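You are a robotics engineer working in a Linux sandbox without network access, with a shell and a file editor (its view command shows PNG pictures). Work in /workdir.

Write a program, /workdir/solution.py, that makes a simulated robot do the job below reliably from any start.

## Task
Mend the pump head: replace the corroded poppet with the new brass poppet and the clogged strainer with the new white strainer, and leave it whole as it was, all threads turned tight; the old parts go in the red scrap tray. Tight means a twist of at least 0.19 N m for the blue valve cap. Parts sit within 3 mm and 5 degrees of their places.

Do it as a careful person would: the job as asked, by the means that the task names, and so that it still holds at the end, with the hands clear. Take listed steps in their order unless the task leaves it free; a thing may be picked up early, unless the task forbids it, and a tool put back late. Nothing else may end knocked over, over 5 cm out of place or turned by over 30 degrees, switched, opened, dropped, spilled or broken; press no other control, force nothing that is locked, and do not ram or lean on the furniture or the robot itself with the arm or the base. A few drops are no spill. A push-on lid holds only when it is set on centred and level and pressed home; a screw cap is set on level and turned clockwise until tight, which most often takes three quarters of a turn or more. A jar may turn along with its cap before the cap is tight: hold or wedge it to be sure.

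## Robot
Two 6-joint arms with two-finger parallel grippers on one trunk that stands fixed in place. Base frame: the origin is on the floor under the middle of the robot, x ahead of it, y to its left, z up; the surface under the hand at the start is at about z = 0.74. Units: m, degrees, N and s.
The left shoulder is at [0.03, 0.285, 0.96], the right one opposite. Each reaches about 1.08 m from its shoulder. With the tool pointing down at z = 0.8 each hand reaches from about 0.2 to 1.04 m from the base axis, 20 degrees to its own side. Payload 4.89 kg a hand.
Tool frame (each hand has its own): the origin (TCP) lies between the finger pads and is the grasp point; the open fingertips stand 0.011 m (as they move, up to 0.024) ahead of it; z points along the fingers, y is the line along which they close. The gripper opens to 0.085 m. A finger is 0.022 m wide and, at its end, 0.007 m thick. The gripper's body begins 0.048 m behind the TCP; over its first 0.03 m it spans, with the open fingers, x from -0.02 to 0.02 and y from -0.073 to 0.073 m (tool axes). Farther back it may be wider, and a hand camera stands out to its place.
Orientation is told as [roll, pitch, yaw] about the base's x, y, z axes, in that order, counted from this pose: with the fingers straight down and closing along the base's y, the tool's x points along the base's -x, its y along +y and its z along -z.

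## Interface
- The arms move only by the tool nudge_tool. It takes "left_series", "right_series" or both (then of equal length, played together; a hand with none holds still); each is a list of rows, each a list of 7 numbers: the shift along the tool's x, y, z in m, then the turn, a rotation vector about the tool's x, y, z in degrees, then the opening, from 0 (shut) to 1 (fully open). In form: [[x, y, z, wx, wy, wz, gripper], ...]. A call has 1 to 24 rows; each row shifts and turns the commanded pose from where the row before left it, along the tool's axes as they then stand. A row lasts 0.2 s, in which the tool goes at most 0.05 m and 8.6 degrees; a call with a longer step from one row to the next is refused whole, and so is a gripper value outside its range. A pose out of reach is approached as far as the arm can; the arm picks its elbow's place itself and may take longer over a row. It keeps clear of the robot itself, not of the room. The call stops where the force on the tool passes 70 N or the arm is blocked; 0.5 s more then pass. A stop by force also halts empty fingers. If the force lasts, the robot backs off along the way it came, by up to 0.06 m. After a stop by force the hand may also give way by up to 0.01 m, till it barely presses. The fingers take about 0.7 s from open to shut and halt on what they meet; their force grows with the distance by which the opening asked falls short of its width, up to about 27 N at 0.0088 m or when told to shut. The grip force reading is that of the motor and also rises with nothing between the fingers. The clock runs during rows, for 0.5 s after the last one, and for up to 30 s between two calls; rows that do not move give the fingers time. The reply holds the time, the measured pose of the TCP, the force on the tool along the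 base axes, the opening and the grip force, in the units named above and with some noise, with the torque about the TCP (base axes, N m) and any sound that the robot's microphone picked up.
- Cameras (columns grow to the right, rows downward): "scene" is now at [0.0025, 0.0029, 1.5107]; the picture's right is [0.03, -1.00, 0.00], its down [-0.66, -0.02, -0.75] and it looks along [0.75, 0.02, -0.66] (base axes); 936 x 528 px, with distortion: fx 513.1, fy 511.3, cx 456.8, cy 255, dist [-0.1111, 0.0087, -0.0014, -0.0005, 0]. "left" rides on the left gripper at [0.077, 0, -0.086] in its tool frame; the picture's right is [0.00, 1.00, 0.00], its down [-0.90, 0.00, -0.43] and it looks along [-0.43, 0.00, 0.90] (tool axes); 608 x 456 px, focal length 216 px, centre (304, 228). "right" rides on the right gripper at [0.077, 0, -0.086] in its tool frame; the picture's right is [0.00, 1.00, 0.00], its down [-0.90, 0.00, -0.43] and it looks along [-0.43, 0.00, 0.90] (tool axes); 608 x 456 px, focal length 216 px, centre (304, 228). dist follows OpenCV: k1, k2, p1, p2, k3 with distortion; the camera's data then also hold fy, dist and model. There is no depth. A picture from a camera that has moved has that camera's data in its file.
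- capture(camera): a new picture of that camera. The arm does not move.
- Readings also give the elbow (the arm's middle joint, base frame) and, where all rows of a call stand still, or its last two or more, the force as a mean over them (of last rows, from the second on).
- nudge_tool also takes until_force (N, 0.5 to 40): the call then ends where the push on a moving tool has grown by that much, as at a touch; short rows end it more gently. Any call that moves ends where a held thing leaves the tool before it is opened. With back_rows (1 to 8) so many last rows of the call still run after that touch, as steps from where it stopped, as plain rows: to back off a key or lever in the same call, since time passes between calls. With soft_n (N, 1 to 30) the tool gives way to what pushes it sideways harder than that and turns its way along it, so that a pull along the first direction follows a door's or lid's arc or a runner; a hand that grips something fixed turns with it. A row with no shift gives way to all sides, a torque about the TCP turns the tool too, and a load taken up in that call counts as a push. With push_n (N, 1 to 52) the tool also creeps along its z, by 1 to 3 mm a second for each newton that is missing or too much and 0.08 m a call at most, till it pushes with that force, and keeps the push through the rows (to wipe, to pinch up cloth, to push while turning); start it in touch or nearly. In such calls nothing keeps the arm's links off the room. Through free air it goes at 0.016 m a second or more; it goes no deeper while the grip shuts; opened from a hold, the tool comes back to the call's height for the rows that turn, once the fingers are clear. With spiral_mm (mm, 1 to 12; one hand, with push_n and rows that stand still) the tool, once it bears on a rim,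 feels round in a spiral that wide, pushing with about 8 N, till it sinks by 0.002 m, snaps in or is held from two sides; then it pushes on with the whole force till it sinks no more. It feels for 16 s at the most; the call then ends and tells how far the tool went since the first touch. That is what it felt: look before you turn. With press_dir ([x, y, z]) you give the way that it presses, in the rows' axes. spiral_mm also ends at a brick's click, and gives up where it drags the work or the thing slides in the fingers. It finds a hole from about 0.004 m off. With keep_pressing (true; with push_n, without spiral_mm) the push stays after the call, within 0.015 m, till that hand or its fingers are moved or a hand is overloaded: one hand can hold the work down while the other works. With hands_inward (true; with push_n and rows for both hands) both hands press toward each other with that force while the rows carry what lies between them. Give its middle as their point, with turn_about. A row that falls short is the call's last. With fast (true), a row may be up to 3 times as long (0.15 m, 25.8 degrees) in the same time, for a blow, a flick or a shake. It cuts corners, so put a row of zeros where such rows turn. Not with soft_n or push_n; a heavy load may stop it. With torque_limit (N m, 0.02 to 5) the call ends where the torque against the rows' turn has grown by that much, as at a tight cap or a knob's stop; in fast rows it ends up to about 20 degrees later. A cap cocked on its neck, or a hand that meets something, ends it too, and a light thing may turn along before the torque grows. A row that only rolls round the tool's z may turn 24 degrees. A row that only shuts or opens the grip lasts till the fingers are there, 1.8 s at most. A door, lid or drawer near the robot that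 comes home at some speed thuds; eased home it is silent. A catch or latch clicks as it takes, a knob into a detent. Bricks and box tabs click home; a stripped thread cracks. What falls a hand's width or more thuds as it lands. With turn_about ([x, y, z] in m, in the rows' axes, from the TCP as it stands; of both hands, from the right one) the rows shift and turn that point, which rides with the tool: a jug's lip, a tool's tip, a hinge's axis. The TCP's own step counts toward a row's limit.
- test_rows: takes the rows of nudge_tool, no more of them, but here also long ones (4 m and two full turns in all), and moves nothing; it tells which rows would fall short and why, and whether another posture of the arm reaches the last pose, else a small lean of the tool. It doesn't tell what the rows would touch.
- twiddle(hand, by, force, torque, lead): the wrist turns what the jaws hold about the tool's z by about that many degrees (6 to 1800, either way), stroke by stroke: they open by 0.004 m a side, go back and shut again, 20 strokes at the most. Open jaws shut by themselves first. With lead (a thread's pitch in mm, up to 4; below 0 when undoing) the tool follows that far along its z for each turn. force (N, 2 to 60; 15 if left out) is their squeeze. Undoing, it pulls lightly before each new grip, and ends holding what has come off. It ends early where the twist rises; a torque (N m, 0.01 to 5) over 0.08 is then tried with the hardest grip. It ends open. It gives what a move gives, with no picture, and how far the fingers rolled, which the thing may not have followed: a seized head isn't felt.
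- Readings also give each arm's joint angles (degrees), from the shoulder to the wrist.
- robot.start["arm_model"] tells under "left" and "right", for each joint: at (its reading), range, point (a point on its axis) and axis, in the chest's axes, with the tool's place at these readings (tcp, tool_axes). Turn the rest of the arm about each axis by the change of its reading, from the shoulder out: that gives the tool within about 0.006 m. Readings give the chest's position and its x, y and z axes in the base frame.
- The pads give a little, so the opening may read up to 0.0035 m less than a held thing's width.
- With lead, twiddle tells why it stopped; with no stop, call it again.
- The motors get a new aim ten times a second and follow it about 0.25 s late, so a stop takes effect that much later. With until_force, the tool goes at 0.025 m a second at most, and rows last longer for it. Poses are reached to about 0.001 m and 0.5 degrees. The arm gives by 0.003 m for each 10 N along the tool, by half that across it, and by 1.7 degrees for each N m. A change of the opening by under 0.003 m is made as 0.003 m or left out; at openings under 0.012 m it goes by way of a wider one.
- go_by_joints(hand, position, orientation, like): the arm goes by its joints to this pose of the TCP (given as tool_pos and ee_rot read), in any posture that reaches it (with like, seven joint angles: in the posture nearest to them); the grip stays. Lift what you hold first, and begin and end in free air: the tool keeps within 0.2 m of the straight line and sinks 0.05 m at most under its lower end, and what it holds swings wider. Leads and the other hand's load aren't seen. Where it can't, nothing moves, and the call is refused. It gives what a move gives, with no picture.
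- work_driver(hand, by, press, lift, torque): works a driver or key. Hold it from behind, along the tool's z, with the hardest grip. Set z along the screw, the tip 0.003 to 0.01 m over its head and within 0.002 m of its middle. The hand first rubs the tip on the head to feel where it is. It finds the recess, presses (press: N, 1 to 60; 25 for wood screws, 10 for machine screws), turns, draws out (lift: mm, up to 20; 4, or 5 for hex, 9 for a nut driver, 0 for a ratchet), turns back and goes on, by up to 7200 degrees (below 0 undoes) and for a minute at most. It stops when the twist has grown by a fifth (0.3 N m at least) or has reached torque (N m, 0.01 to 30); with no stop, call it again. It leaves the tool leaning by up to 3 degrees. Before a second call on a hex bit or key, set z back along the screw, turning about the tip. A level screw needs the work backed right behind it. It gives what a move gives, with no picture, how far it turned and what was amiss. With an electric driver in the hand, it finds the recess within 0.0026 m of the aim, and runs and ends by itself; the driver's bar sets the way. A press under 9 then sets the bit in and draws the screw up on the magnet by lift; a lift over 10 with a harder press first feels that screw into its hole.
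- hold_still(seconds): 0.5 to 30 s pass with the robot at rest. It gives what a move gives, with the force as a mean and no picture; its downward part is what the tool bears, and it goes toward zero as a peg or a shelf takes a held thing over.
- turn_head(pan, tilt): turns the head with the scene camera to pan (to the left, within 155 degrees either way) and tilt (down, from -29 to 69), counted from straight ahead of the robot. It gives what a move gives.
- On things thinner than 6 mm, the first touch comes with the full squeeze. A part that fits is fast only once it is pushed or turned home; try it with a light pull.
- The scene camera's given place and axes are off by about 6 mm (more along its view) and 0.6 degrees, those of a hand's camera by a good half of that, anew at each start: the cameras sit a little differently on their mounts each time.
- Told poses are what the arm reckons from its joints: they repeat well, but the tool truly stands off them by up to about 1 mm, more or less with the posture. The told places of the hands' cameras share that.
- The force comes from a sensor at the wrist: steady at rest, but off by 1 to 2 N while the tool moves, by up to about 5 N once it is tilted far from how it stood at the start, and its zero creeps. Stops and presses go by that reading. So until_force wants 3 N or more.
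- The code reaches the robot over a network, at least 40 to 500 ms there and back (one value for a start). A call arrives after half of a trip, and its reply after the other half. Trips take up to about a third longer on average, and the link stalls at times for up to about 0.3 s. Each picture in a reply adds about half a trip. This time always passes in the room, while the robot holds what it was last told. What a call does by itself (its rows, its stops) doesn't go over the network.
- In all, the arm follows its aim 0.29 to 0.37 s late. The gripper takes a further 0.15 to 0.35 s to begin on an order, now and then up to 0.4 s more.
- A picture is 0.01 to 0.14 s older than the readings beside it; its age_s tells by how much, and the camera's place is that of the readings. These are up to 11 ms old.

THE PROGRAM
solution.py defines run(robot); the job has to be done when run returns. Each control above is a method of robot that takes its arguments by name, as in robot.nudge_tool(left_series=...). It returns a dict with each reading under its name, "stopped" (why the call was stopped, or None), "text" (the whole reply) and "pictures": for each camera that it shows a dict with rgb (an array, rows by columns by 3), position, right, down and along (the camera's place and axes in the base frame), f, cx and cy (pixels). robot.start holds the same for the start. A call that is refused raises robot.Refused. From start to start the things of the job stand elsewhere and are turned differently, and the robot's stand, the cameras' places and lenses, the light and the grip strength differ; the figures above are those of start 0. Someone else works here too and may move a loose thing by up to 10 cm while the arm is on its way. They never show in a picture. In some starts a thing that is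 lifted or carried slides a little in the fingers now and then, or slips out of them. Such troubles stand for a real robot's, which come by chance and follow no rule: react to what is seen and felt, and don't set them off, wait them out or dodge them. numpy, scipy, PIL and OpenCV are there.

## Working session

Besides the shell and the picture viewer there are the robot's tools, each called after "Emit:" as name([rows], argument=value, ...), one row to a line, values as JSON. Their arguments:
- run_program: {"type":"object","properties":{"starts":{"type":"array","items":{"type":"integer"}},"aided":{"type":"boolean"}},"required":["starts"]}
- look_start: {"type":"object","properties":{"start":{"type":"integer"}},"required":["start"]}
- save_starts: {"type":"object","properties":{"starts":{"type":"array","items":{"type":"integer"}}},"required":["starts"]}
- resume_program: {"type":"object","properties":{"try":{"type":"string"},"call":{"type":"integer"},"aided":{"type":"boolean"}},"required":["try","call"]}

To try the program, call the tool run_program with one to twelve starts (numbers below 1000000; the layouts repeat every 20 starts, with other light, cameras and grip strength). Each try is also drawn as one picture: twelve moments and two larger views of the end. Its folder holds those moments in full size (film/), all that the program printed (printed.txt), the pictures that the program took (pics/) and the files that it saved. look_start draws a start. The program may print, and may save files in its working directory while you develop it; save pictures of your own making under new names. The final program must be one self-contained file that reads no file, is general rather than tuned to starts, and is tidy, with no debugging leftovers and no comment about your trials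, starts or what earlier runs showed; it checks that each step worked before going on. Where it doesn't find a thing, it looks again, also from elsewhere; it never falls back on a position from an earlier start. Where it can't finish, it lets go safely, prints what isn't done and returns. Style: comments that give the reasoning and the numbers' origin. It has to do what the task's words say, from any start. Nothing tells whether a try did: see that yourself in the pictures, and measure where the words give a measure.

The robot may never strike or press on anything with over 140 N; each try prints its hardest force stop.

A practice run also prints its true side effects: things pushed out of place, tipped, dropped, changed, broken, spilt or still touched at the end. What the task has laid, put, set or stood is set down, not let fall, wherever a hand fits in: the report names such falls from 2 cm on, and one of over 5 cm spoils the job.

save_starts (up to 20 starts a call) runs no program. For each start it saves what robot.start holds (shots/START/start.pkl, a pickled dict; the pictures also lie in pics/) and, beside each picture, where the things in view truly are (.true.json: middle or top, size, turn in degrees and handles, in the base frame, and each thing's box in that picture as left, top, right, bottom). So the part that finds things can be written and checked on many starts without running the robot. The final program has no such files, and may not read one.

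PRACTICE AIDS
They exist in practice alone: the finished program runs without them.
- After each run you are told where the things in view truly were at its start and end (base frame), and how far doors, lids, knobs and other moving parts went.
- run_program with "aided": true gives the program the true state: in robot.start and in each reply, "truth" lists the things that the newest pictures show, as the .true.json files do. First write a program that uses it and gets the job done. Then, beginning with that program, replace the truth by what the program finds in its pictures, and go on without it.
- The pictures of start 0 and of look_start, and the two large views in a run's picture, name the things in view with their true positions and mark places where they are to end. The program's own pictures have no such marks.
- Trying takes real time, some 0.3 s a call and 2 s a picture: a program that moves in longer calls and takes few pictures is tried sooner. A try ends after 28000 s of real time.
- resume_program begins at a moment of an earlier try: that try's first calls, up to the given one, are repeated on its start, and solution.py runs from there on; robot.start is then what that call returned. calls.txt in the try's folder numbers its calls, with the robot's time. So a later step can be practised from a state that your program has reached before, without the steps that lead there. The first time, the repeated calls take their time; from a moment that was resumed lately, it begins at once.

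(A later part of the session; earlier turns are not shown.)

```bash
cd /workdir; sed -n 1,420p dev/sol.py
```

```text
"""Mend the pump head.

Under its blue cap the pump holds the strainer, and inside that a spring on the
stem of the poppet.  The program unscrews the cap, takes these three out, puts
the two old parts in the scrap tray, fits the new poppet, the spring and the
new strainer, and screws the cap tight.

Things are found by laying their known outline and colour over a picture.  A
loose thing may be moved at any time, so it is looked at again right before it
is gripped.  Whether a part is held, seated or tight is felt: by the opening of
the fingers, by the height at which something is touched, and by the torque.

Units are m, degrees and N; positions are in the base frame unless noted.
Sizes of the parts and of the pump are measured on them; those of the gripper
and the cameras are the robot's own figures.
"""
import contextlib
import itertools

import cv2
import numpy as np
from scipy.spatial.transform import Rotation

UP = np.array([0.0, 0.0, 1.0])
STANDING = [(0, 0)]         # the one attitude (heading, tilt) of an upright round part
BENCH = 0.74                # height of the bench top
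PUMP_TALL = 0.165           # from the bench to the top of the tight cap
WELL = 0.053                # from the top of the tight cap down to the floor of the well
NECK = 0.010                # from that floor up to the rim of the neck
FLANGE = 0.062              # from the bench to the tops of the pump's two flanges
TRAY_FLOOR = 0.004          # over the bench
MOVED = 0.13                # how far to look for a thing that someone may have moved by 0.1
WORKPLACE = (0.25, 0.6)     # the bench reaches this far in x and y from the pump, at least
PITCH = 0.002               # of the cap's thread, which is three turns long

FULL = 0.085                # widest opening of the fingers
STROKE = (-140.0, 150.0)    # yaws between which the wrist turns, 10 or more short of its stops
MARGIN = 0.012              # room kept to everything while travelling
HOVER = 0.06                # looks are taken from this far over the grip: above any part
TOUCH = 4.0                 # a touch, safely over the 3 N that the wrist can tell
LEVEL = 0.0012              # felt heights agree within this: half the step from poppet to spring
SLIDE = 0.028               # a part can't have slid farther down the pads and still be held
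RUNNING = 0.12              # N m: a little more than it takes to run the cap along its thread
TIGHT = 0.33                # N m: the 0.19 asked for, and ample allowance for the wrist's error

CAMERA = np.array([0.077, 0.0, -0.086])     # the hand camera's nominal place, tool frame
CAMERA_AXES = np.array([[0.0, 1.0, 0.0], [-0.9022, 0.0, -0.4313], [-0.4313, 0.0, 0.9022]])


class Stuck(Exception):
    """The job can't go on."""


class Slipped(Exception):
    """What an arm held has left its fingers."""

    def __init__(self, arm):
        super().__init__(f'the {arm.load.name} slipped out of the fingers')
        self.arm, arm.load = arm, None


# ---------------------------------------------------------------- geometry

def grid(*axes):
    """Every combination of the given values, one in each row."""
    return np.stack(np.meshgrid(*axes), -1).reshape(-1, len(axes)).astype(float)


def unit(vectors):
    return vectors / np.maximum(np.linalg.norm(vectors, axis=-1, keepdims=True), 1e-9)


def apart(a, b):
    """Distance as seen from above."""
    return np.hypot(a[..., 0] - b[..., 0], a[..., 1] - b[..., 1])


def heading(angle):
    """The level direction at this angle from the base's x."""
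    angle = np.radians(angle)
    return np.stack([np.cos(angle), np.sin(angle), np.zeros_like(angle)], -1)


def wrap(angle):
    return (angle + 180) % 360 - 180


def from_rpy(rpy):
    """The tool's axes, as columns, from the robot's roll, pitch and yaw."""
    return Rotation.from_euler('xyz', rpy, degrees=True).as_matrix() @ np.diag([-1.0, 1.0, -1.0])


def tool_axes(yaw=0.0, lean=0.0):
    """Fingers down, leant about their closing line (over 0 lowers the camera), then yawed."""
    return from_rpy([0.0, -lean, yaw])


def yaw_lean(rot):
    yaw = np.degrees(np.arctan2(-rot[0, 1], rot[1, 1]))
    return yaw, np.degrees(np.arctan2(rot[:, 2] @ heading(yaw), -rot[2, 2]))


def tip_reach(opening):
    """How far the fingertips stand ahead of the TCP: their linkage swings in an arc."""
    return 0.024 - 0.013 * (opening / FULL) ** 2.6


def lowest_tcp(opening, rot):
    """The TCP's height over a surface when the corners of the fingertips are 1 mm off it."""
    return 0.001 - tip_reach(opening) * rot[2, 2] + 0.011 * abs(rot[2, 0])


def way_out(rot):
    """The way between a grip and the look before it: straight up, or along fingers that lean far."""
    return UP if abs(yaw_lean(rot)[1]) < 30 else -rot[:, 2]


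def clear_of(width):
    """The opening with which a part is approached and left: 12 mm to spare on each side."""
    return min(FULL, width + 0.024)


def gaps(balls, blocks):
    """For each ball (x, y, z, radius) the gap to the nearest of the blocks, which stand on the floor.

    A block is (x, y, heading, half length, half width, rounding, height of its top).
    """
    offset = balls[:, None, :2] - blocks[:, :2]
    local = (offset[..., 0] + 1j * offset[..., 1]) * np.exp(-1j * np.radians(blocks[:, 2]))
    beside = np.hypot(np.maximum(abs(local.real) - blocks[:, 3], 0),
                      np.maximum(abs(local.imag) - blocks[:, 4], 0)) - blocks[:, 5]
    above = balls[:, 2:3] - blocks[:, 6]
    return np.hypot(np.maximum(beside, 0), np.maximum(above, 0)).min(1) - balls[:, 3]


def room(balls, blocks):
    return gaps(balls, blocks).min()


def dots(points):
    """The points as balls without size."""
    return np.c_[points, np.zeros(len(points))]


def climb(score, start, span):
    """Best (score, point) near start, on a grid that shrinks to 1/20 of span."""
    span = np.array(span, float)
    steps = grid(*[np.linspace(-s, s, 5) if s else [0] for s in span])
    for shrink in 0.6 ** np.arange(7):
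        points = start + steps * shrink
        scores = score(points)
        start = points[scores.argmax()]
    return scores.max(), start


# ---------------------------------------------------------------- seeing

class View:
    """A picture, prepared for matching, and where it was taken from.

    Pixels are complex numbers: column + 1j * row.
    """

    def __init__(self, picture, place=None, axes=None):
        self.picture = picture
        self.place = np.array(picture['position']) if place is None else place
        self.axes = np.array([picture[k] for k in ('right', 'down', 'along')]) if axes is None else axes
        rgb = picture['rgb'].astype(np.float32)

        # Edges: the squared gradient keeps an edge's direction and drops its sign.  Divided by
        # the contrast around it, it is alike in shadow and light; the 5 keeps the grain down.
        smooth = cv2.GaussianBlur(rgb, (0, 0), 1.3)
        slope = (cv2.Scharr(smooth, -1, 1, 0) + 1j * cv2.Scharr(smooth, -1, 0, 1)) / 32
        edges = (slope ** 2).sum(2) / (cv2.GaussianBlur((abs(slope) ** 2).sum(2), (0, 0), 3) + 5)
        edges /= np.sqrt(np.maximum(abs(edges), 1e-6))
        self.edges = np.dstack([edges.real, edges.imag]).astype(np.float32)

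        # Busy: near 1 where fine detail is well over the 1.5 % of the bench's own mottling.
        fine, coarse = (cv2.GaussianBlur(rgb.mean(2), (0, 0), blur) for blur in (0.8, 2))
        detail = cv2.GaussianBlur((fine - coarse) ** 2, (0, 0), 1.2) / (coarse + 40) ** 2
        self.busy = detail / (detail + 0.015 ** 2)

        # Tint: log(red / green) and log(blue / green), less the cast that the grey bench shows.
        log = np.log(cv2.GaussianBlur(rgb, (0, 0), 0.8) + 8)
        self.tint = log[..., [0, 2]] - log[..., [1]]
        bench = self.pixels(grid(np.arange(0.6, 1.0, 0.01), np.arange(-0.6, 0.6, 0.01), [BENCH]))
        lit = bench[self.sample(rgb, bench).min(1) > 45]
        if len(lit):
            self.tint -= np.median(self.sample(self.tint, lit), 0)

    def pixels(self, points):
        local = (points - self.place) @ self.axes.T
        depth = np.maximum(local[..., 2], 0.01)
        x, y = local[..., 0] / depth, local[..., 1] / depth
        if 'dist' in self.picture:
            k1, k2, p1, p2, k3 = self.picture['dist']
            r2 = np.minimum(x * x + y * y, 2)       # far outside the picture the model folds back
            bulge = 1 + r2 * (k1 + r2 * (k2 + r2 * k3))
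            x, y = (x * bulge + 2 * p1 * x * y + p2 * (r2 + 2 * x * x),
                    y * bulge + 2 * p2 * x * y + p1 * (r2 + 2 * y * y))
        f, cx, cy = (self.picture[k] for k in ('f', 'cx', 'cy'))
        return cx - 0.5 + f * x + 1j * (cy - 0.5 + self.picture.get('fy', f) * y)

    def shows(self, points, blocks=()):
        """Which points are in the picture, and hidden neither by the gripper nor by the blocks."""
        rows, columns = self.busy.shape
        px = self.pixels(points)
        shown = (px.real > 0) & (px.real < columns) & (px.imag > 0) & (px.imag < rows)
        if 'dist' not in self.picture:      # a hand camera: the gripper is a wedge below the middle
            slope = (px - (columns + 1j * rows) / 2) / self.picture['f']
            shown &= (slope.imag < 0.15) | (abs(slope.real) > 0.3 + 1.1 * slope.imag)
        if len(blocks):
            for rise in (0, 0.015, 0.03, 0.05, 0.075, 0.1, 0.14, 0.19):     # up the lines of sight
                sight = self.place - points[shown]
                on_sight = points[shown] + sight * np.minimum(rise / sight[:, 2:], 1)
                shown[shown] = gaps(dots(on_sight), blocks) > 0
        return shown

    @staticmethod
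    def sample(image, px):
        """The image's values at these pixels; 0 outside it."""
        chunks = np.array_split(px.reshape(len(px), -1), 1 + len(px) // 30000)  # OpenCV's limit
        values = [cv2.remap(image, c.real.astype(np.float32), c.imag.astype(np.float32),
                            cv2.INTER_LINEAR) for c in chunks]
        return np.concatenate(values).reshape(px.shape + image.shape[2:])

    def follows(self, lines):
        """How well edges follow the lines [guess, line, point, xyz]: 0 by chance, 1 well."""
        px = self.pixels(lines)
        step = np.diff(px, axis=-1)
        edges = self.sample(self.edges, px[..., 1:] - step / 2)
        length = np.maximum(abs(step), 1e-6)
        across = -step ** 2 / length
        return (edges[..., 0] * across.real + edges[..., 1] * across.imag).sum((1, 2)) / length.sum((1, 2))

    def likeness(self, points, tint):
        """How well the points [guess, point, xyz] have the tint (two means, two spreads)."""
        off = (self.sample(self.tint, self.pixels(points)) - tint[:2]) / tint[2:]
        return np.exp(-0.5 * (off ** 2).sum(-1)).mean(1)


def camera_place(picture):
    """(score, place in the tool frame) of a hand camera, from the fully open fingertips.

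    The camera sits some 3 mm off its nominal place, more than the fits allow.  Its turn is off
    too, but that matters little near the fingertips, where the parts are measured.
    """
    inner, outer = FULL / 2, FULL / 2 + 0.007
    edges = [((0.011, outer, 0.001), (0.011, outer, 0.006)),            # the back of the finger
             ((0.0098, inner + 0.001, 0.0098), (0.0098, outer - 0.001, 0.0098)),    # its round corner
             ((0.007, inner, 0.011), (-0.007, inner, 0.011)),           # the end of the pad
             ((-0.011, inner, 0.007), (-0.011, inner, -0.007)),         # its far side
             ((-0.011, inner, -0.007), (-0.011, inner, -0.020))]
    finger = np.array([np.linspace(a, b, 9) for a, b in edges])
    fingers = np.concatenate([finger, finger * [1, -1, 1]])
    view = View(picture, CAMERA, CAMERA_AXES)
    # Shifts are counted across and along the line of sight, as the latter shows least.
    sight = unit(-CAMERA)
    ways = np.array([[0, 1, 0], np.cross(sight, [0, 1, 0]), sight])

    def score(shifts):
        return view.follows(fingers - (shifts @ ways)[:, None, None])

    steps = np.linspace(-0.009, 0.009, 19)
    shifts = grid(steps, steps, steps[::3])
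    best, shift = climb(score, shifts[score(shifts).argmax()], [0.001, 0.001, 0.003])
    return best, CAMERA + shift @ ways


class Thing:
    """Something to be found.  Its pose is (x, y, height of what it rests on, heading, tilt)."""

    step = 0.004        # of the search grid; a match fades over about as much
    pose = None
    fell = False        # whether it may have fallen at some time

    def note(self, pose):
        self.pose = pose

    def find(self, view, points, attitudes):
        """The best (score, pose) near these points, in one of the attitudes (heading, tilt)."""
        if not len(points):
            return 0.0, None
        if len(attitudes) > 1:      # two seconds' worth of points: the likeliest, if there are more
            points = points[np.argsort(-self.promise(view, points))[:4500]]
        poses = np.concatenate([np.c_[points, np.tile(attitude, (len(points), 1))] for attitude in attitudes])
        scores = np.concatenate([self.score(view, some, 5)
                                 for some in np.array_split(poses, 1 + len(poses) // 3000)])
        span = [self.step, self.step, 0, 10 if len(attitudes) > 1 else 0, 0]
        fits = []
        for _ in range(5):          # the coarse grid may rank the true peak below a few others
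            pose = poses[scores.argmax()]
            fits.append(climb(lambda some: self.score(view, some, 11), pose, span))
            scores[(apart(poses, pose) < 2 * self.step) & (abs(wrap(poses[:, 3] - pose[3])) < 40)] = -1
        return max(fits, key=lambda fit: fit[0])

    def around(self, centre, reach):
        """The search grid on the bench, up to reach (one value, or x and y) from centre."""
        x, y = (np.arange(-r, r + 1e-6, self.step) for r in np.broadcast_to(reach, 2))
        return grid(centre[0] + x, centre[1] + y, [BENCH])


class Fixture(Thing):
    """The tray or the leaflet: a four-cornered outline, and the blocks to keep clear of."""

    step = 0.008
    attitudes = [(angle, 0) for angle in range(-42, 43, 6)]

    def __init__(self, name, corners, tint, blocks, enough):
        self.name, self.corners, self.enough = name, np.array(corners), enough
        self.tint, self.own_blocks = np.array(tint), np.array(blocks)

    @staticmethod
    def placed(points, poses):
        """Points [point, xyz] of its own frame, at each of the poses."""
        turned = (points[:, 0] + 1j * points[:, 1]) * np.exp(1j * np.radians(poses[:, 3:4]))
        heights = np.broadcast_to(points[:, 2], turned.shape)
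        return poses[:, None, :3] + np.stack([turned.real, turned.imag, heights], -1)

    def promise(self, view, points):
        middle = self.corners.mean(0)
        return view.likeness(points[:, None] + (self.corners + middle) / 2, self.tint)

    def score(self, view, poses, count):
        rim = np.linspace(self.corners, np.roll(self.corners, 1, 0), 2 * count, axis=1).reshape(-1, 3)
        lines = self.placed(rim, poses).reshape(len(poses), 4, -1, 3)
        inside = self.placed(0.9 * rim[::2] + 0.1 * rim.mean(0), poses)
        return view.follows(lines) * np.sqrt(view.likeness(inside, self.tint))

    def blocks(self):
        middles = self.placed(self.own_blocks, self.pose[None])[0]
        return [(x, y, self.pose[3], half_x, half_y, 0, top)
                for (x, y, top), (half_x, half_y) in zip(middles, self.own_blocks[:, 3:])]


class Part(Thing):
    """A round part: cylinders (radius, from, to) along its axis, counted from its foot."""

    def __init__(self, name, cylinders, tint, enough, width, hold, seat, hollow=False):
        self.name, self.cylinders, self.tint = name, cylinders, np.array(tint)
        self.enough = enough    # the score from which a match is believed
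        self.width = width      # between the pads
        self.hold = hold        # the TCP's height over its foot when it is gripped standing
        self.seat = seat        # the height of its foot over the floor of the pump's well
        self.hollow = hollow    # whether its foot is open and its top shut
        self.radius, self.height = cylinders[0][0], cylinders[-1][2]
        self.plain = len(cylinders) == 1    # its outline is the same end for end
        # How it may have fallen.  A poppet's thin end droops by 10 degrees.
        self.fallen = ([(angle, 90) for angle in range(0, 180, 15)] + [(0, 180)] if self.plain
                       else [(angle, 100) for angle in range(0, 360, 15)])
        self.doubtful = False   # whether its ends may have been mistaken after a fall
        self.tried = []         # the tool's axes in each attempt at it since it was last held
        self.place = None       # 'pump', 'neck' (askew on it), 'bench', 'tray', 'hand'; None if unknown

    @property
    def lying(self):
        return 45 < self.pose[4] < 135

    def ends(self, poses):
        """The foot and the axis at these poses."""
        tilt = np.radians(poses[..., 4:])
        level = heading(poses[..., 3]) * np.sin(tilt)
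        raised = self.radius * np.sin(tilt) + self.height * (poses[..., 4:] > 135)
        return poses[..., :3] + UP * raised - level * self.height / 2, level + UP * np.cos(tilt)

    def swapped(self, pose):
        """The pose at which a plain part shows the same outline, end for end."""
        x, y = pose[:2] + self.ends(pose)[1][:2] * self.cylinders[0][1]
        return np.array([x, y, pose[2], pose[3] + 180, 180 - pose[4]])

    def note(self, pose):
        """A plain part's top is taken to be where it was; failing that, toward the robot."""
        if self.pose is not None:
            before, now = self.ends(self.pose)[1], self.ends(pose)[1]
            if abs(before @ now) < 0.7:
                self.fell, self.doubtful = True, self.hollow
            if self.plain and (before - [0.1, 0, 0]) @ now < 0:
                pose = self.swapped(pose)
        self.pose = pose

    def lose(self, near, axis=UP):
        """All that is known of the part is that it should be about there, and so turned."""
        angles = np.arctan2([axis[1], np.hypot(*axis[:2])], [axis[0], axis[2]])
        self.place, self.pose = None, np.array([*near[:2], BENCH, *np.degrees(angles)])

    def span(self, rot):
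        """How wide it is between fingers that close along the y of rot."""
        return self.height if abs(self.ends(self.pose)[1] @ rot[:, 1]) > 0.7 else self.width

    def rings(self, view, poses):
        """For each pose the camera's distance from the axis, its height along it, and a function
        that gives points by radius, height and angle (0 toward the camera)."""
        foot, axis = self.ends(poses)
        along = ((view.place - foot) * axis).sum(1, keepdims=True)
        beside = view.place - foot - along * axis
        front = unit(beside)
        side = np.cross(axis, front)

        def points(radius, height, angle):
            return (foot[:, None] + np.asarray(height)[..., None] * axis[:, None]
                    + radius * np.cos(angle)[..., None] * front[:, None]
                    + radius * np.sin(angle)[..., None] * side[:, None])

        return np.linalg.norm(beside, axis=1, keepdims=True), along, points

    def promise(self, view, points):
        middle = points[:, None] + UP * self.radius
        rim = middle + self.radius * heading(np.arange(0, 360, 45))
        return view.likeness(middle, self.tint) * (0.2 + view.sample(view.busy, view.pixels(rim)).mean(1))

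    def score(self, view, poses, count):
        distance, along, points = self.rings(view, poses)
        sweep = np.linspace(-1, 1, count)
        lines, skin = [], []
        for radius, low, high in self.cylinders:
            seen = np.arccos(radius / np.maximum(distance, radius))     # half the side that shows
            for end, faces in ((low, along < low), (high, along > high)):
                lines += [points(radius, end, seen * sweep),
                          points(radius, end, np.pi + (np.pi - seen) * sweep * faces)]
            lines += [points(radius, np.linspace(low, high, count), way * seen + 0 * sweep)
```

```bash
cd /workdir; sed -n 420,900p dev/sol.py
```

```text
            lines += [points(radius, np.linspace(low, high, count), way * seen + 0 * sweep)
                      for way in (-1, 1)]
            skin += [points(radius, z, np.array([-0.7, 0, 0.7])) for z in np.linspace(low, high, 5)[1:-1]]
        outline = view.follows(np.stack(lines, 1))
        return self.shape(view, poses, outline) * np.sqrt(view.likeness(np.concatenate(skin, 1), self.tint))

    def shape(self, view, poses, outline):
        return outline

    def blocks(self):
        x, y, floor, angle = self.pose[:4]
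        if self.lying:
            return [(x, y, angle, self.height / 2, self.radius, 0, floor + 2 * self.radius)]
        return [(x, y, 0, 0, 0, self.radius, floor + self.height)]


class Spring(Part):
    """Bright wire has the bench's grey and a ragged outline, but is busy where the bench is calm."""

    def shape(self, view, poses, outline):
        distance, along, points = self.rings(view, poses)
        sweep = np.linspace(-1, 1, 7)
        turns = view.follows(np.stack([points(0.008, z, sweep) for z in np.linspace(0.003, 0.029, 6)], 1))
        # The more an end faces the camera, the better both edges of its wire show.
        end = np.where(along > self.height / 2, self.height - 0.001, 0.001)
        wire = view.follows(np.stack([points(radius, end, np.linspace(-np.pi, np.pi, 17))
                                      for radius in (0.0068, 0.0095)], 1))
        facing = np.cos(np.arctan2(distance, along - self.height / 2))[:, 0] ** 2

        # It is evenly busy, unlike an edge, and a ring of pixels 4 px clear of its outline is calm.
        coils = np.concatenate([points(0.7 * self.radius, z, np.arange(6) * np.pi / 3)
                                for z in np.linspace(0.008, self.height, 4)], 1)
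        foot, axis = self.ends(poses)
        low, high = view.pixels(foot), view.pixels(foot + axis * self.height)
        scale = view.picture['f'] / ((foot + axis * self.height / 2 - view.place) @ view.axes[2])
        out = (1.25 * self.radius * scale + 4) * np.exp(1j * np.angle(high - low))
        fan = out[:, None] * np.exp(0.5j * np.pi * sweep)
        ring = np.c_[high[:, None] + fan, low[:, None] - fan, ((low + high) / 2)[:, None] + fan[:, [0, -1]]]
        inside = view.sample(view.busy, view.pixels(coils))
        busy = inside.mean(1) - inside.std(1) - view.sample(view.busy, ring).mean(1)
        return 0.6 * (busy + outline + 0.8 * facing * (wire - outline)) + 0.1 * turns


# ---------------------------------------------------------------- moving

class Arm:
    """One arm.  The robot takes relative moves, so the commanded pose is kept track of here."""

    def __init__(self, robot, name):
        self.robot, self.name, self.reply = robot, name, robot.start
        self.side = 1 if name == 'left' else -1
        self.base = np.add(robot.start['arm_model'][name]['point'][0], robot.start['chest position'])
        self.pos, self.rot = self.measured()
        self.gap = FULL
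        self.camera = CAMERA
        self.load = self.load_span = None           # the part that it holds, and how wide that is
        self.load_foot = self.load_axis = None      # in the tool frame

    def read(self, key):
        return self.reply[f'{self.name}_{key}']

    def measured(self):
        return np.array(self.read('tool_pos')), from_rpy(self.read('ee_rot'))

    def picture(self):
        return self.robot.capture(camera=self.name)['pictures'][self.name]

    def look(self):
        pos, rot = self.measured()
        return View(self.picture(), pos + rot @ self.camera, CAMERA_AXES @ rot.T)

    # The lengths are those of the arm's model: 0.242 from the TCP to the last bend, from there
    # 0.134 across and 0.1 along the arm's plane to the wrist, and 0.817 on to the shoulder.

    def swing(self, pos, rot):
        """The heading of the arm's plane at this pose."""
        x, y, _ = pos - 0.242 * rot[:, 2] - self.base
        return np.degrees(np.arctan2(y, x) + self.side * np.arcsin(min(1, 0.134 / np.hypot(x, y))))

    def wrist(self, pos, rot):
        bend, across = pos - 0.242 * rot[:, 2], heading(self.swing(pos, rot) + 90)
        return bend - across * ((bend - self.base) @ across) - 0.1 * unit(np.cross(rot[:, 2], across))

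    def spare(self, pos, rot):
        """How much farther the arm could stretch at this pose."""
        return 0.817 - np.linalg.norm(self.wrist(pos, rot) - self.base)

    def angles(self, pos, rot):
        """Yaw and lean, the yaw counted the way round that the wrist has to take."""
        (yaw, lean), swing = yaw_lean(rot), self.swing(pos, rot)
        return np.array([swing + wrap(yaw - swing), lean])

    def reaches(self, pos, rot):
        """Whether it can work here, from HOVER above.  The wrist rolls 175 from the arm's plane."""
        return (abs(wrap(yaw_lean(rot)[0] - self.swing(pos, rot))) < 168
                and min(self.spare(pos + shift, rot) for shift in (0, UP * (HOVER + 0.01))) > 0.003)

    def balls(self, pos, rot, gap):
        """Balls (x, y, z, radius) that cover the fingers, the gripper, its camera and the wrist."""
        half, tip = gap / 2, tip_reach(gap)
        balls = [(0, 0, -0.075, 0.03), (0, 0, -0.11, 0.042), (0, 0, -0.15, 0.042), (0, 0, -0.2, 0.05),
                 (0, 0, -0.25, 0.06), (0.077, 0, -0.095, 0.03)]
        # A finger thickens from its tip up: (x, y from the pad's face, z from the tip, radius).
        finger = [(0.006, 0.0035, -0.005, 0.005), (0.005, 0.004, -0.016, 0.007),
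                  (0.003, 0.007, -0.029, 0.01), (0, 0.011, -0.043, 0.014)]
        for way in (-1, 1):
            balls += [(side * x, way * (half + y), tip + z, radius)
                      for x, y, z, radius in finger for side in (-1, 1)]
            balls += [(0, way * (half + 0.06) / 2, -0.045, 0.02), (0, way * 0.053, -0.065, 0.022)]
        balls = np.array(balls)
        return np.vstack([np.c_[pos + balls[:, :3] @ rot.T, balls[:, 3]], [*self.wrist(pos, rot), 0.065]])

    def load_points(self, pos, rot):
        """The middles and rims of both ends of the held part, as dots."""
        angles = np.arange(12)[:, None] * np.pi / 6
        across = unit(np.cross(self.load_axis, [1, 1, 1]))
        rim = np.cos(angles) * across + np.sin(angles) * np.cross(self.load_axis, across)
        points = [self.load_foot + self.load_axis * z + radius * np.vstack([rim, [0, 0, 0]])
                  for radius, z in ((self.load.radius, 0), (self.load.cylinders[-1][0], self.load.height))]
        return dots(pos + np.concatenate(points) @ rot.T)

    def send(self, rows, **options):
        """Play rows (shift, turn).  False if they were cut short; Slipped if the load is gone."""
        series = [[*map(float, row), self.gap / FULL] for row in rows]
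        self.reply = self.robot.nudge_tool(**{f'{self.name}_series': series}, **options)
        whole = not self.reply['stopped'] and 'out of reach' not in self.reply['text']
        if not whole or 'push_n' in options:
            self.pos, self.rot = self.measured()
        if self.load and self.read('opening') < self.gap + 0.003:
            raise Slipped(self)
        return whole

    def play(self, poses, **options):
        """One row to each pose (pos, rot) in turn, in calls of at most 24 rows."""
        for first in range(0, len(poses), 24):
            rows = []
            for pos, rot in poses[first:first + 24]:
                turn = Rotation.from_matrix(self.rot.T @ rot).as_rotvec(degrees=True)
                rows.append([*(self.rot.T @ (pos - self.pos)), *turn])
                self.pos, self.rot = pos, rot
            if not self.send(rows, **options):
                return False
        return True

    def go(self, way, step=0.04, **options):
        """Straight from pose to pose, in rows within the robot's limits, then come to rest."""
        poses = [(self.pos, self.rot)]
        for pos, rot in way:
            from_pos, from_rot = poses[-1]
            turn = Rotation.from_matrix(from_rot.T @ rot).as_rotvec(degrees=True)
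            count = 1 + int(max(np.linalg.norm(pos - from_pos) / step, np.linalg.norm(turn) / 8))
            poses += [(from_pos + (pos - from_pos) * share,
                       from_rot @ Rotation.from_rotvec(turn * share, degrees=True).as_matrix())
                      for share in np.arange(1, count + 1) / count]
        return self.play(poses[1:] + poses[-1:], **options)

    def rise(self, by, step=0.015, **options):
        return self.go([(self.pos + UP * by, self.rot)], step, **options)

    def feel_down(self, lowest):
        """Sink slowly.  The TCP's height where something is touched, None if nothing is."""
        way = self.pos[2] - lowest      # in one call, as the force is counted from a call's start
        self.rise(-way, max(0.003, way / 22), until_force=TOUCH)
        return self.measured()[0][2] if self.reply['stopped'] else None

    def settle(self, pos):
        """Correct the hand's place by its readings, to the half millimetre that the arm allows."""
        for _ in range(3):
            error = pos - self.measured()[0]
            error[abs(error) < 0.00055] = 0
            if not error.any():
                break
            self.go([(self.pos + error, self.rot)])
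        self.pos = pos

    def grip(self, gap):
        self.gap = min(max(0.0, gap), FULL)
        self.play([(self.pos, self.rot)])

    def roll_to(self, yaw, pitch=0.0, step=22, **options):
        """Turn about the upright tool's axis, following a right-hand thread of this pitch."""
        by = yaw - yaw_lean(self.rot)[0]
        count = 1 + int(abs(by) / step)
        poses = [(self.pos + UP * pitch * angle / 360,
                  self.rot @ Rotation.from_euler('z', -angle, degrees=True).as_matrix())
                 for angle in by * np.arange(1, count + 1) / count]
        return self.play(poses + poses[-1:], **options)


# ---------------------------------------------------------------- the job

class Job:
    def __init__(self, robot):
        self.robot = robot
        self.arms = [Arm(robot, 'right'), Arm(robot, 'left')]
        self.main = None        # the arm that works on the pump
        self.well = None        # the middle of the floor of the pump's well
        self.unseen = []        # blocks where the load touched something on its way down
        self.sides = itertools.cycle((30, -30, 0))  # yaws to look from, so that no mistake is just repeated

        # Tints are those of the parts' colours, with spreads that cover shade and shine.  The
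        # parts are held near their tops, so that the fingertips stay above the pump's neck.
        strainer = [(0.0197, 0.0005, 0.047)]
        poppet = [(0.0115, 0, 0.009), (0.0058, 0.011, 0.04)]
        self.cap = Part('valve cap', [(0.0283, 0.006, 0.049)], (-0.42, 0.16, 0.22, 0.12), 0.5,
                        width=0.0575, hold=0.036, seat=NECK, hollow=True)
        self.old_strainer = Part('clogged strainer', strainer, (0.4, -0.3, 0.3, 0.14), 0.5,
                                 width=0.04, hold=0.04, seat=0)
        self.new_strainer = Part('white strainer', strainer, (0, 0, 0.1, 0.1), 0.75,
                                 width=0.04, hold=0.04, seat=0, hollow=True)
        self.spring = Spring('spring', [(0.0092, 0.001, 0.032)], (0, 0, 0.1, 0.1), 0.6,
                             width=0.019, hold=0.031, seat=0.01)
        self.old_poppet = Part('corroded poppet', poppet, (-0.25, -0.2, 0.15, 0.12), 0.4,
                               width=0.012, hold=0.04, seat=0)
        self.new_poppet = Part('brass poppet', poppet, (0.17, -0.55, 0.14, 0.28), 0.4,
                               width=0.012, hold=0.04, seat=0)
        self.parts = [self.cap, self.old_strainer, self.spring, self.old_poppet,
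                      self.new_poppet, self.new_strainer]
        for part in self.parts[:4]:
            part.place = 'pump'

        # The tray is 0.12 by 0.17 by 0.035 and stands in the way with its four walls.  The
        # leaflet is a tent 0.193 deep, 0.42 wide and 0.265 high, taken as three steps.
        self.tray = Fixture('scrap tray', grid([-0.059, 0.059], [-0.084, 0.084], [0.035])[[0, 1, 3, 2]],
                            (0.9, 0, 0.45, 0.15),
                            [(x, 0, 0.035, 0.004, 0.085) for x in (-0.056, 0.056)]
                            + [(0, y, 0.035, 0.06, 0.004) for y in (-0.081, 0.081)], 0.3)
        front = [(-0.095, -0.21, 0), (-0.095, 0.21, 0), (0, 0.21, 0.265), (0, -0.21, 0.265)]
        self.leaflet = Fixture('leaflet', front, (0, 0, 0.2, 0.2),
                               [(0, 0, 0.088 * n, 0.032 * (4 - n), 0.21) for n in (1, 2, 3)], 0.5)

    # ------------------------------------------------------------ keeping clear

    def stack_top(self):
        """The top of what is in the pump.  A part that has gone astray may be resting on that."""
        inside = [part.seat + part.height for part in self.parts if part.place == 'pump']
        astray = [part.height for part in self.parts if part.fell and part.place in (None, 'neck')]
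        return self.well[2] + max([NECK] + inside) + sum(astray)

    def blocks(self, without=None):
        """All that stands on the bench, as far as it is known."""
        x, y = self.well[:2]
        blocks = [(x, y, 0, 0, 0, 0.032, self.stack_top()),         # neck
                  (x, y, 0, 0, 0, 0.043, BENCH + 0.075),            # body
                  (x, y, 0, 0.033, 0.092, 0, BENCH + FLANGE),       # flanges
                  (x, y, 0, 0.058, 0.102, 0, BENCH + 0.01)]         # plate
        loose = [part for part in self.parts if part.place in ('bench', 'tray') and part is not without]
        for thing in loose + [self.tray, self.leaflet]:
            if thing.pose is not None:
                blocks += thing.blocks()
        return np.array(blocks + self.unseen)

    def travel(self, arm, pos, rot, gap=None):
        """Go there, with this opening, once the other arm is out of the way."""
        for other in self.arms:
            if other is not arm:
                self.park(other)
        self.cross(arm, pos, rot, arm.gap if gap is None else gap)

    def cross(self, arm, pos, rot, gap):
        for _ in range(3):      # where the arm falls short of a pose, it plans anew from there
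            way = self.way(arm, pos, rot, gap)
            arm.gap = gap
            if arm.go(way, 0.045) or np.linalg.norm(arm.pos - way[-1][0]) < 0.02:
                return
            if arm.reply['stopped']:
                break
        raise Stuck(f'the {arm.name} arm was held up on its way')

    def way(self, arm, pos, rot, gap):
        """Poses that lead there as low as the things on the way allow, so that nothing can fall far."""
        blocks = np.vstack([self.blocks(), (0, 0, 0, 2, 2, 0, BENCH)])
        start, end = arm.angles(arm.pos, arm.rot), arm.angles(pos, rot)
        count = 1 + int(max(np.linalg.norm(pos - arm.pos) / 0.025, np.linalg.norm(end - start) / 7))
        points = np.linspace(arm.pos, pos, count + 1)
        rots = [tool_axes(*angles) for angles in np.linspace(start, end, count + 1)]
        floors = np.zeros(count + 1)

        def make_room(i):
            point, axes = points[i], rots[i]
            for _ in range(80):
                balls = np.vstack([arm.balls(point, axes, width) for width in (gap, arm.gap)])
                if arm.load:    # it may hang lower than it was gripped
                    balls = np.vstack([balls, arm.load_points(point - UP * (SLIDE - MARGIN), axes)])
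                if room(balls, blocks) < MARGIN:
                    point[2] = floors[i] = point[2] + 0.003
                elif arm.spare(point, axes) < 0.002 and 0 < i < count:
                    point += 0.004 * unit((arm.base - point) * [1, 1, 0])
                else:
                    return

        for i in range(count + 1):
            make_room(i)
        # Rise a step before an obstacle and sink a step after it.
        points[:, 2] = [max(point[2], *floors[max(0, i - 1):i + 2]) for i, point in enumerate(points)]
        for i in range(1, count):
            make_room(i)
        way = list(zip(points, rots))[0 if points[0, 2] > arm.pos[2] else 1:]
        return way if floors[-1] else way + [(pos, rot)]

    def park(self, arm):
        """Out of the other arm's and the head camera's way, in front of the bench."""
        home = np.array([0.5, 0.42 * arm.side, 1.0])
        if np.linalg.norm(arm.pos - home) > 0.01:
            if self.well is None:   # nothing is known yet, but the hands begin above everything
                arm.go([(home, tool_axes())])
            else:
                self.cross(arm, home, tool_axes(), arm.gap)

    # ------------------------------------------------------------ looking

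    def head_view(self, pan=None):
        """A look with the head camera, both arms out of its way."""
        for arm in self.arms:
            self.park(arm)
        if pan is not None:
            self.robot.turn_head(pan=pan, tilt=42)
        return View(self.robot.capture(camera='scene')['pictures']['scene'])

    def view_over(self, point, yaw=0.0):
        """A look at the bench from 0.2 m over this point, or as near to it as a hand gets."""
        pos, rot = np.array([point[0], point[1], BENCH + 0.2]), tool_axes(yaw)
        arm = max(self.arms, key=lambda arm: arm.spare(pos, rot))
        while arm.spare(pos + UP * 0.02, rot) < 0.005:
            pos += 0.01 * unit((arm.base - pos) * [1, 1, 0])
        self.travel(arm, pos, rot, FULL)
        return arm.look()

    def views(self, last):
        """Pictures from ever more places, beginning where the thing was last."""
        if last is not None:
            for yaw in (70, -70, 0):
                yield self.view_over(last, yaw)
        yield self.head_view()
        for x, y in grid([0.02, -0.14], [0.45, 0.2, -0.2, -0.45]):
            yield self.view_over(self.well + [x, y, 0])

    def sighting(self, thing, view, centre, reach):
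        """The best (score, pose) of a thing up to reach from centre, where nothing else stands."""
        points = thing.around(centre, reach)
        if thing is self.tray:
            return thing.find(view, points[view.shows(points)], thing.attitudes)
        points[self.in_tray(points), 2] += TRAY_FLOOR
        if thing.pose is not None and thing.pose[2] > BENCH + FLANGE / 2:     # it was seen on a flange
            points[apart(points, thing.pose) < 0.01, 2] += FLANGE
        blocks = self.blocks(thing)
        inside = UP * 0.015     # a height that every part reaches, standing or lying
        free = gaps(dots(points + inside), blocks) > thing.radius / 2
        points = points[free & view.shows(points + UP * 0.02, blocks)]
        score, pose = thing.find(view, points, STANDING)
        if thing.fell or score < thing.enough:
            fallen = thing.find(view, points, thing.fallen)
            if fallen[0] > score + 0.05:        # with its free heading it fits anything that much better
                score, pose = fallen
        if pose is None or room(dots([pose[:3] + inside]), blocks) == 0:    # drawn onto something else
            return 0.0, None
        return score, pose

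    def spot(self, thing, view, centre, reach=MOVED, share=1.0):
        """Look for a thing near centre and note where it is.  False if it isn't seen."""
        score, pose = self.sighting(thing, view, centre, reach)
        if score < share * thing.enough:
            return False
        thing.note(pose)
        thing.place = 'tray' if self.in_tray(pose) else 'bench'
        return True

    def search(self, thing):
        """Find a thing, wherever it has got to.

        A part that fell may be back on the pump.  There it shows less well, so where it is seen
        nowhere else, a score over the 0.2 that the pump's own edges make is worth three attempts.
        """
        astray = thing.fell and thing.place is None
        score, pose = self.sight_on_pump(thing) if astray else (0.0, None)
        if score < thing.enough and self.search_bench(thing):
            return
        if score > 0.23 and len(thing.tried) < 3:
            thing.pose = pose
            thing.place = 'bench' if pose[2] < self.well[2] else 'neck' if pose[4] else 'pump'
        elif astray and self.seated(thing):
            thing.place = 'pump'
        else:
            raise Stuck(f'the {thing.name} is nowhere to be seen')

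    def search_bench(self, thing):
        """Away from where it was, a thing has to show at one place in two pictures."""
        last = thing.pose
        if last is not None and self.spot(thing, self.view_over(last, next(self.sides)), last):
            return True
        for view in self.views(last):
            score, pose = self.sighting(thing, view, self.well, WORKPLACE)
            if score > 0.7 * thing.enough:
                share = max(0.8, 2 - score / thing.enough)      # the two have to be enough on average
                if any(self.spot(thing, self.view_over(pose, yaw), pose, 0.03, share) for yaw in (45, -45)):
                    return True
        return False

    def sight_on_pump(self, part):
        """The best (score, pose) of a part in its seat, leaning out of the neck, or on a flange.

        That leaves its height open, so it takes looks from three sides.
        """
        angle, out, up, tilt = grid(np.arange(0, 360, 6), np.arange(0.004, 0.037, 0.003),
                                    [0, NECK / 2, NECK], np.arange(30, 91, 12)).T
        leaning = np.c_[self.well + heading(angle) * out[:, None] + UP * up[:, None], angle, tilt]
        poses = np.vstack([[*self.well + UP * part.seat, 0, 0], leaning])
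        if part.radius > 0.015:     # only a wide part stays standing there
            ledge = grid(self.well[0] + np.arange(-0.021, 0.022, 0.003),
                         self.well[1] + np.outer([1, -1], np.arange(0.05, 0.093, 0.003)), [BENCH + FLANGE], 0, 0)
            poses = np.vstack([poses, ledge])
        scores = np.mean([part.score(self.view_over(self.well, yaw), poses, 7) for yaw in (-120, 120, 0)], 0)
        return scores.max(), poses[scores.argmax()]

    def in_tray(self, points):
        if self.tray.pose is None:
            return np.zeros(points.shape[:-1], bool)
        offset, angle = points[..., :3] - self.tray.pose[:3], self.tray.pose[3]
        return (abs(offset @ heading(angle)) < 0.053) & (abs(offset @ heading(angle + 90)) < 0.078)

    def find_cameras(self):
        for arm in self.arms:
            self.park(arm)
            # Three backgrounds, as something dark behind a fingertip may spoil one picture.
            fits = []
            for yaw in (25, -25, 0):
                arm.roll_to(yaw)
                fits.append(camera_place(arm.picture()))
            if max(score for score, _ in fits) < 0.7:
                raise Stuck(f'the {arm.name} camera does not show the fingertips')
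            arm.camera = np.median([place for _, place in fits], 0)

    def find_pump(self):
        for pan in (None, 20, -20):
            if self.sight_pump(self.head_view(pan)) and self.measure_pump():
                return
        raise Stuck('the pump is nowhere to be seen')

    def sight_cap(self, view, centre, reach):
        """Where the tight cap shows, up to reach from centre; None if it doesn't."""
        points = self.cap.around(centre, reach) + UP * (PUMP_TALL - self.cap.height)
        score, pose = self.cap.find(view, points, STANDING)
        return pose[:3] if score > self.cap.enough else None

    def sight_pump(self, view):
        """Look for the pump's cap wherever the arms reach, and note the other things by the way."""
        cap = self.sight_cap(view, (0.82, 0), (0.2, 0.4))
        if cap is None:
            return False
        self.well = np.array([*cap[:2], BENCH + PUMP_TALL - WELL])
        behind = self.leaflet.around(self.well + [0.3, 0, 0], (0.2, 0.45))
        score, pose = self.leaflet.find(view, behind, self.leaflet.attitudes)
        if score > self.leaflet.enough:
            self.leaflet.pose = pose
        for thing in (self.tray, self.new_poppet, self.new_strainer):
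            self.spot(thing, view, self.well, WORKPLACE)
        return True

    def measure_pump(self):
        """Find the pump's axis and height from close by, as the head camera is good to 2 cm only.

        A hand looks from well above, then from three sides, so that what is left of its camera's
        error cancels.  What the three looks have in common, in the tool frame, is that error.
        """
        close = self.well + UP * (WELL + 0.03)
        self.main = arm = max(self.arms, key=lambda arm: arm.spare(close, tool_axes()) - 0.01 * arm.side)
        self.travel(arm, close + [-0.06, 0, 0.065], tool_axes(), FULL)
        cap = self.sight_cap(arm.look(), self.well, 0.06)
        if cap is None:
            return False
        self.well[:2] = close[:2] = cap[:2]
        fixes = []
        for yaw in (-120, 120, 0):
            self.travel(arm, close, tool_axes(yaw))
            fixes.append((self.sight_cap(arm.look(), self.well, 0.012), arm.rot))
        if any(cap is None for cap, _ in fixes):
            return False
        self.well[:2] = np.mean([cap for cap, _ in fixes], 0)[:2]
        arm.camera = arm.camera - np.mean([(cap - self.well) @ rot for cap, rot in fixes], 0) * [1, 1, 0]

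        error = self.feel_pump(WELL)
```

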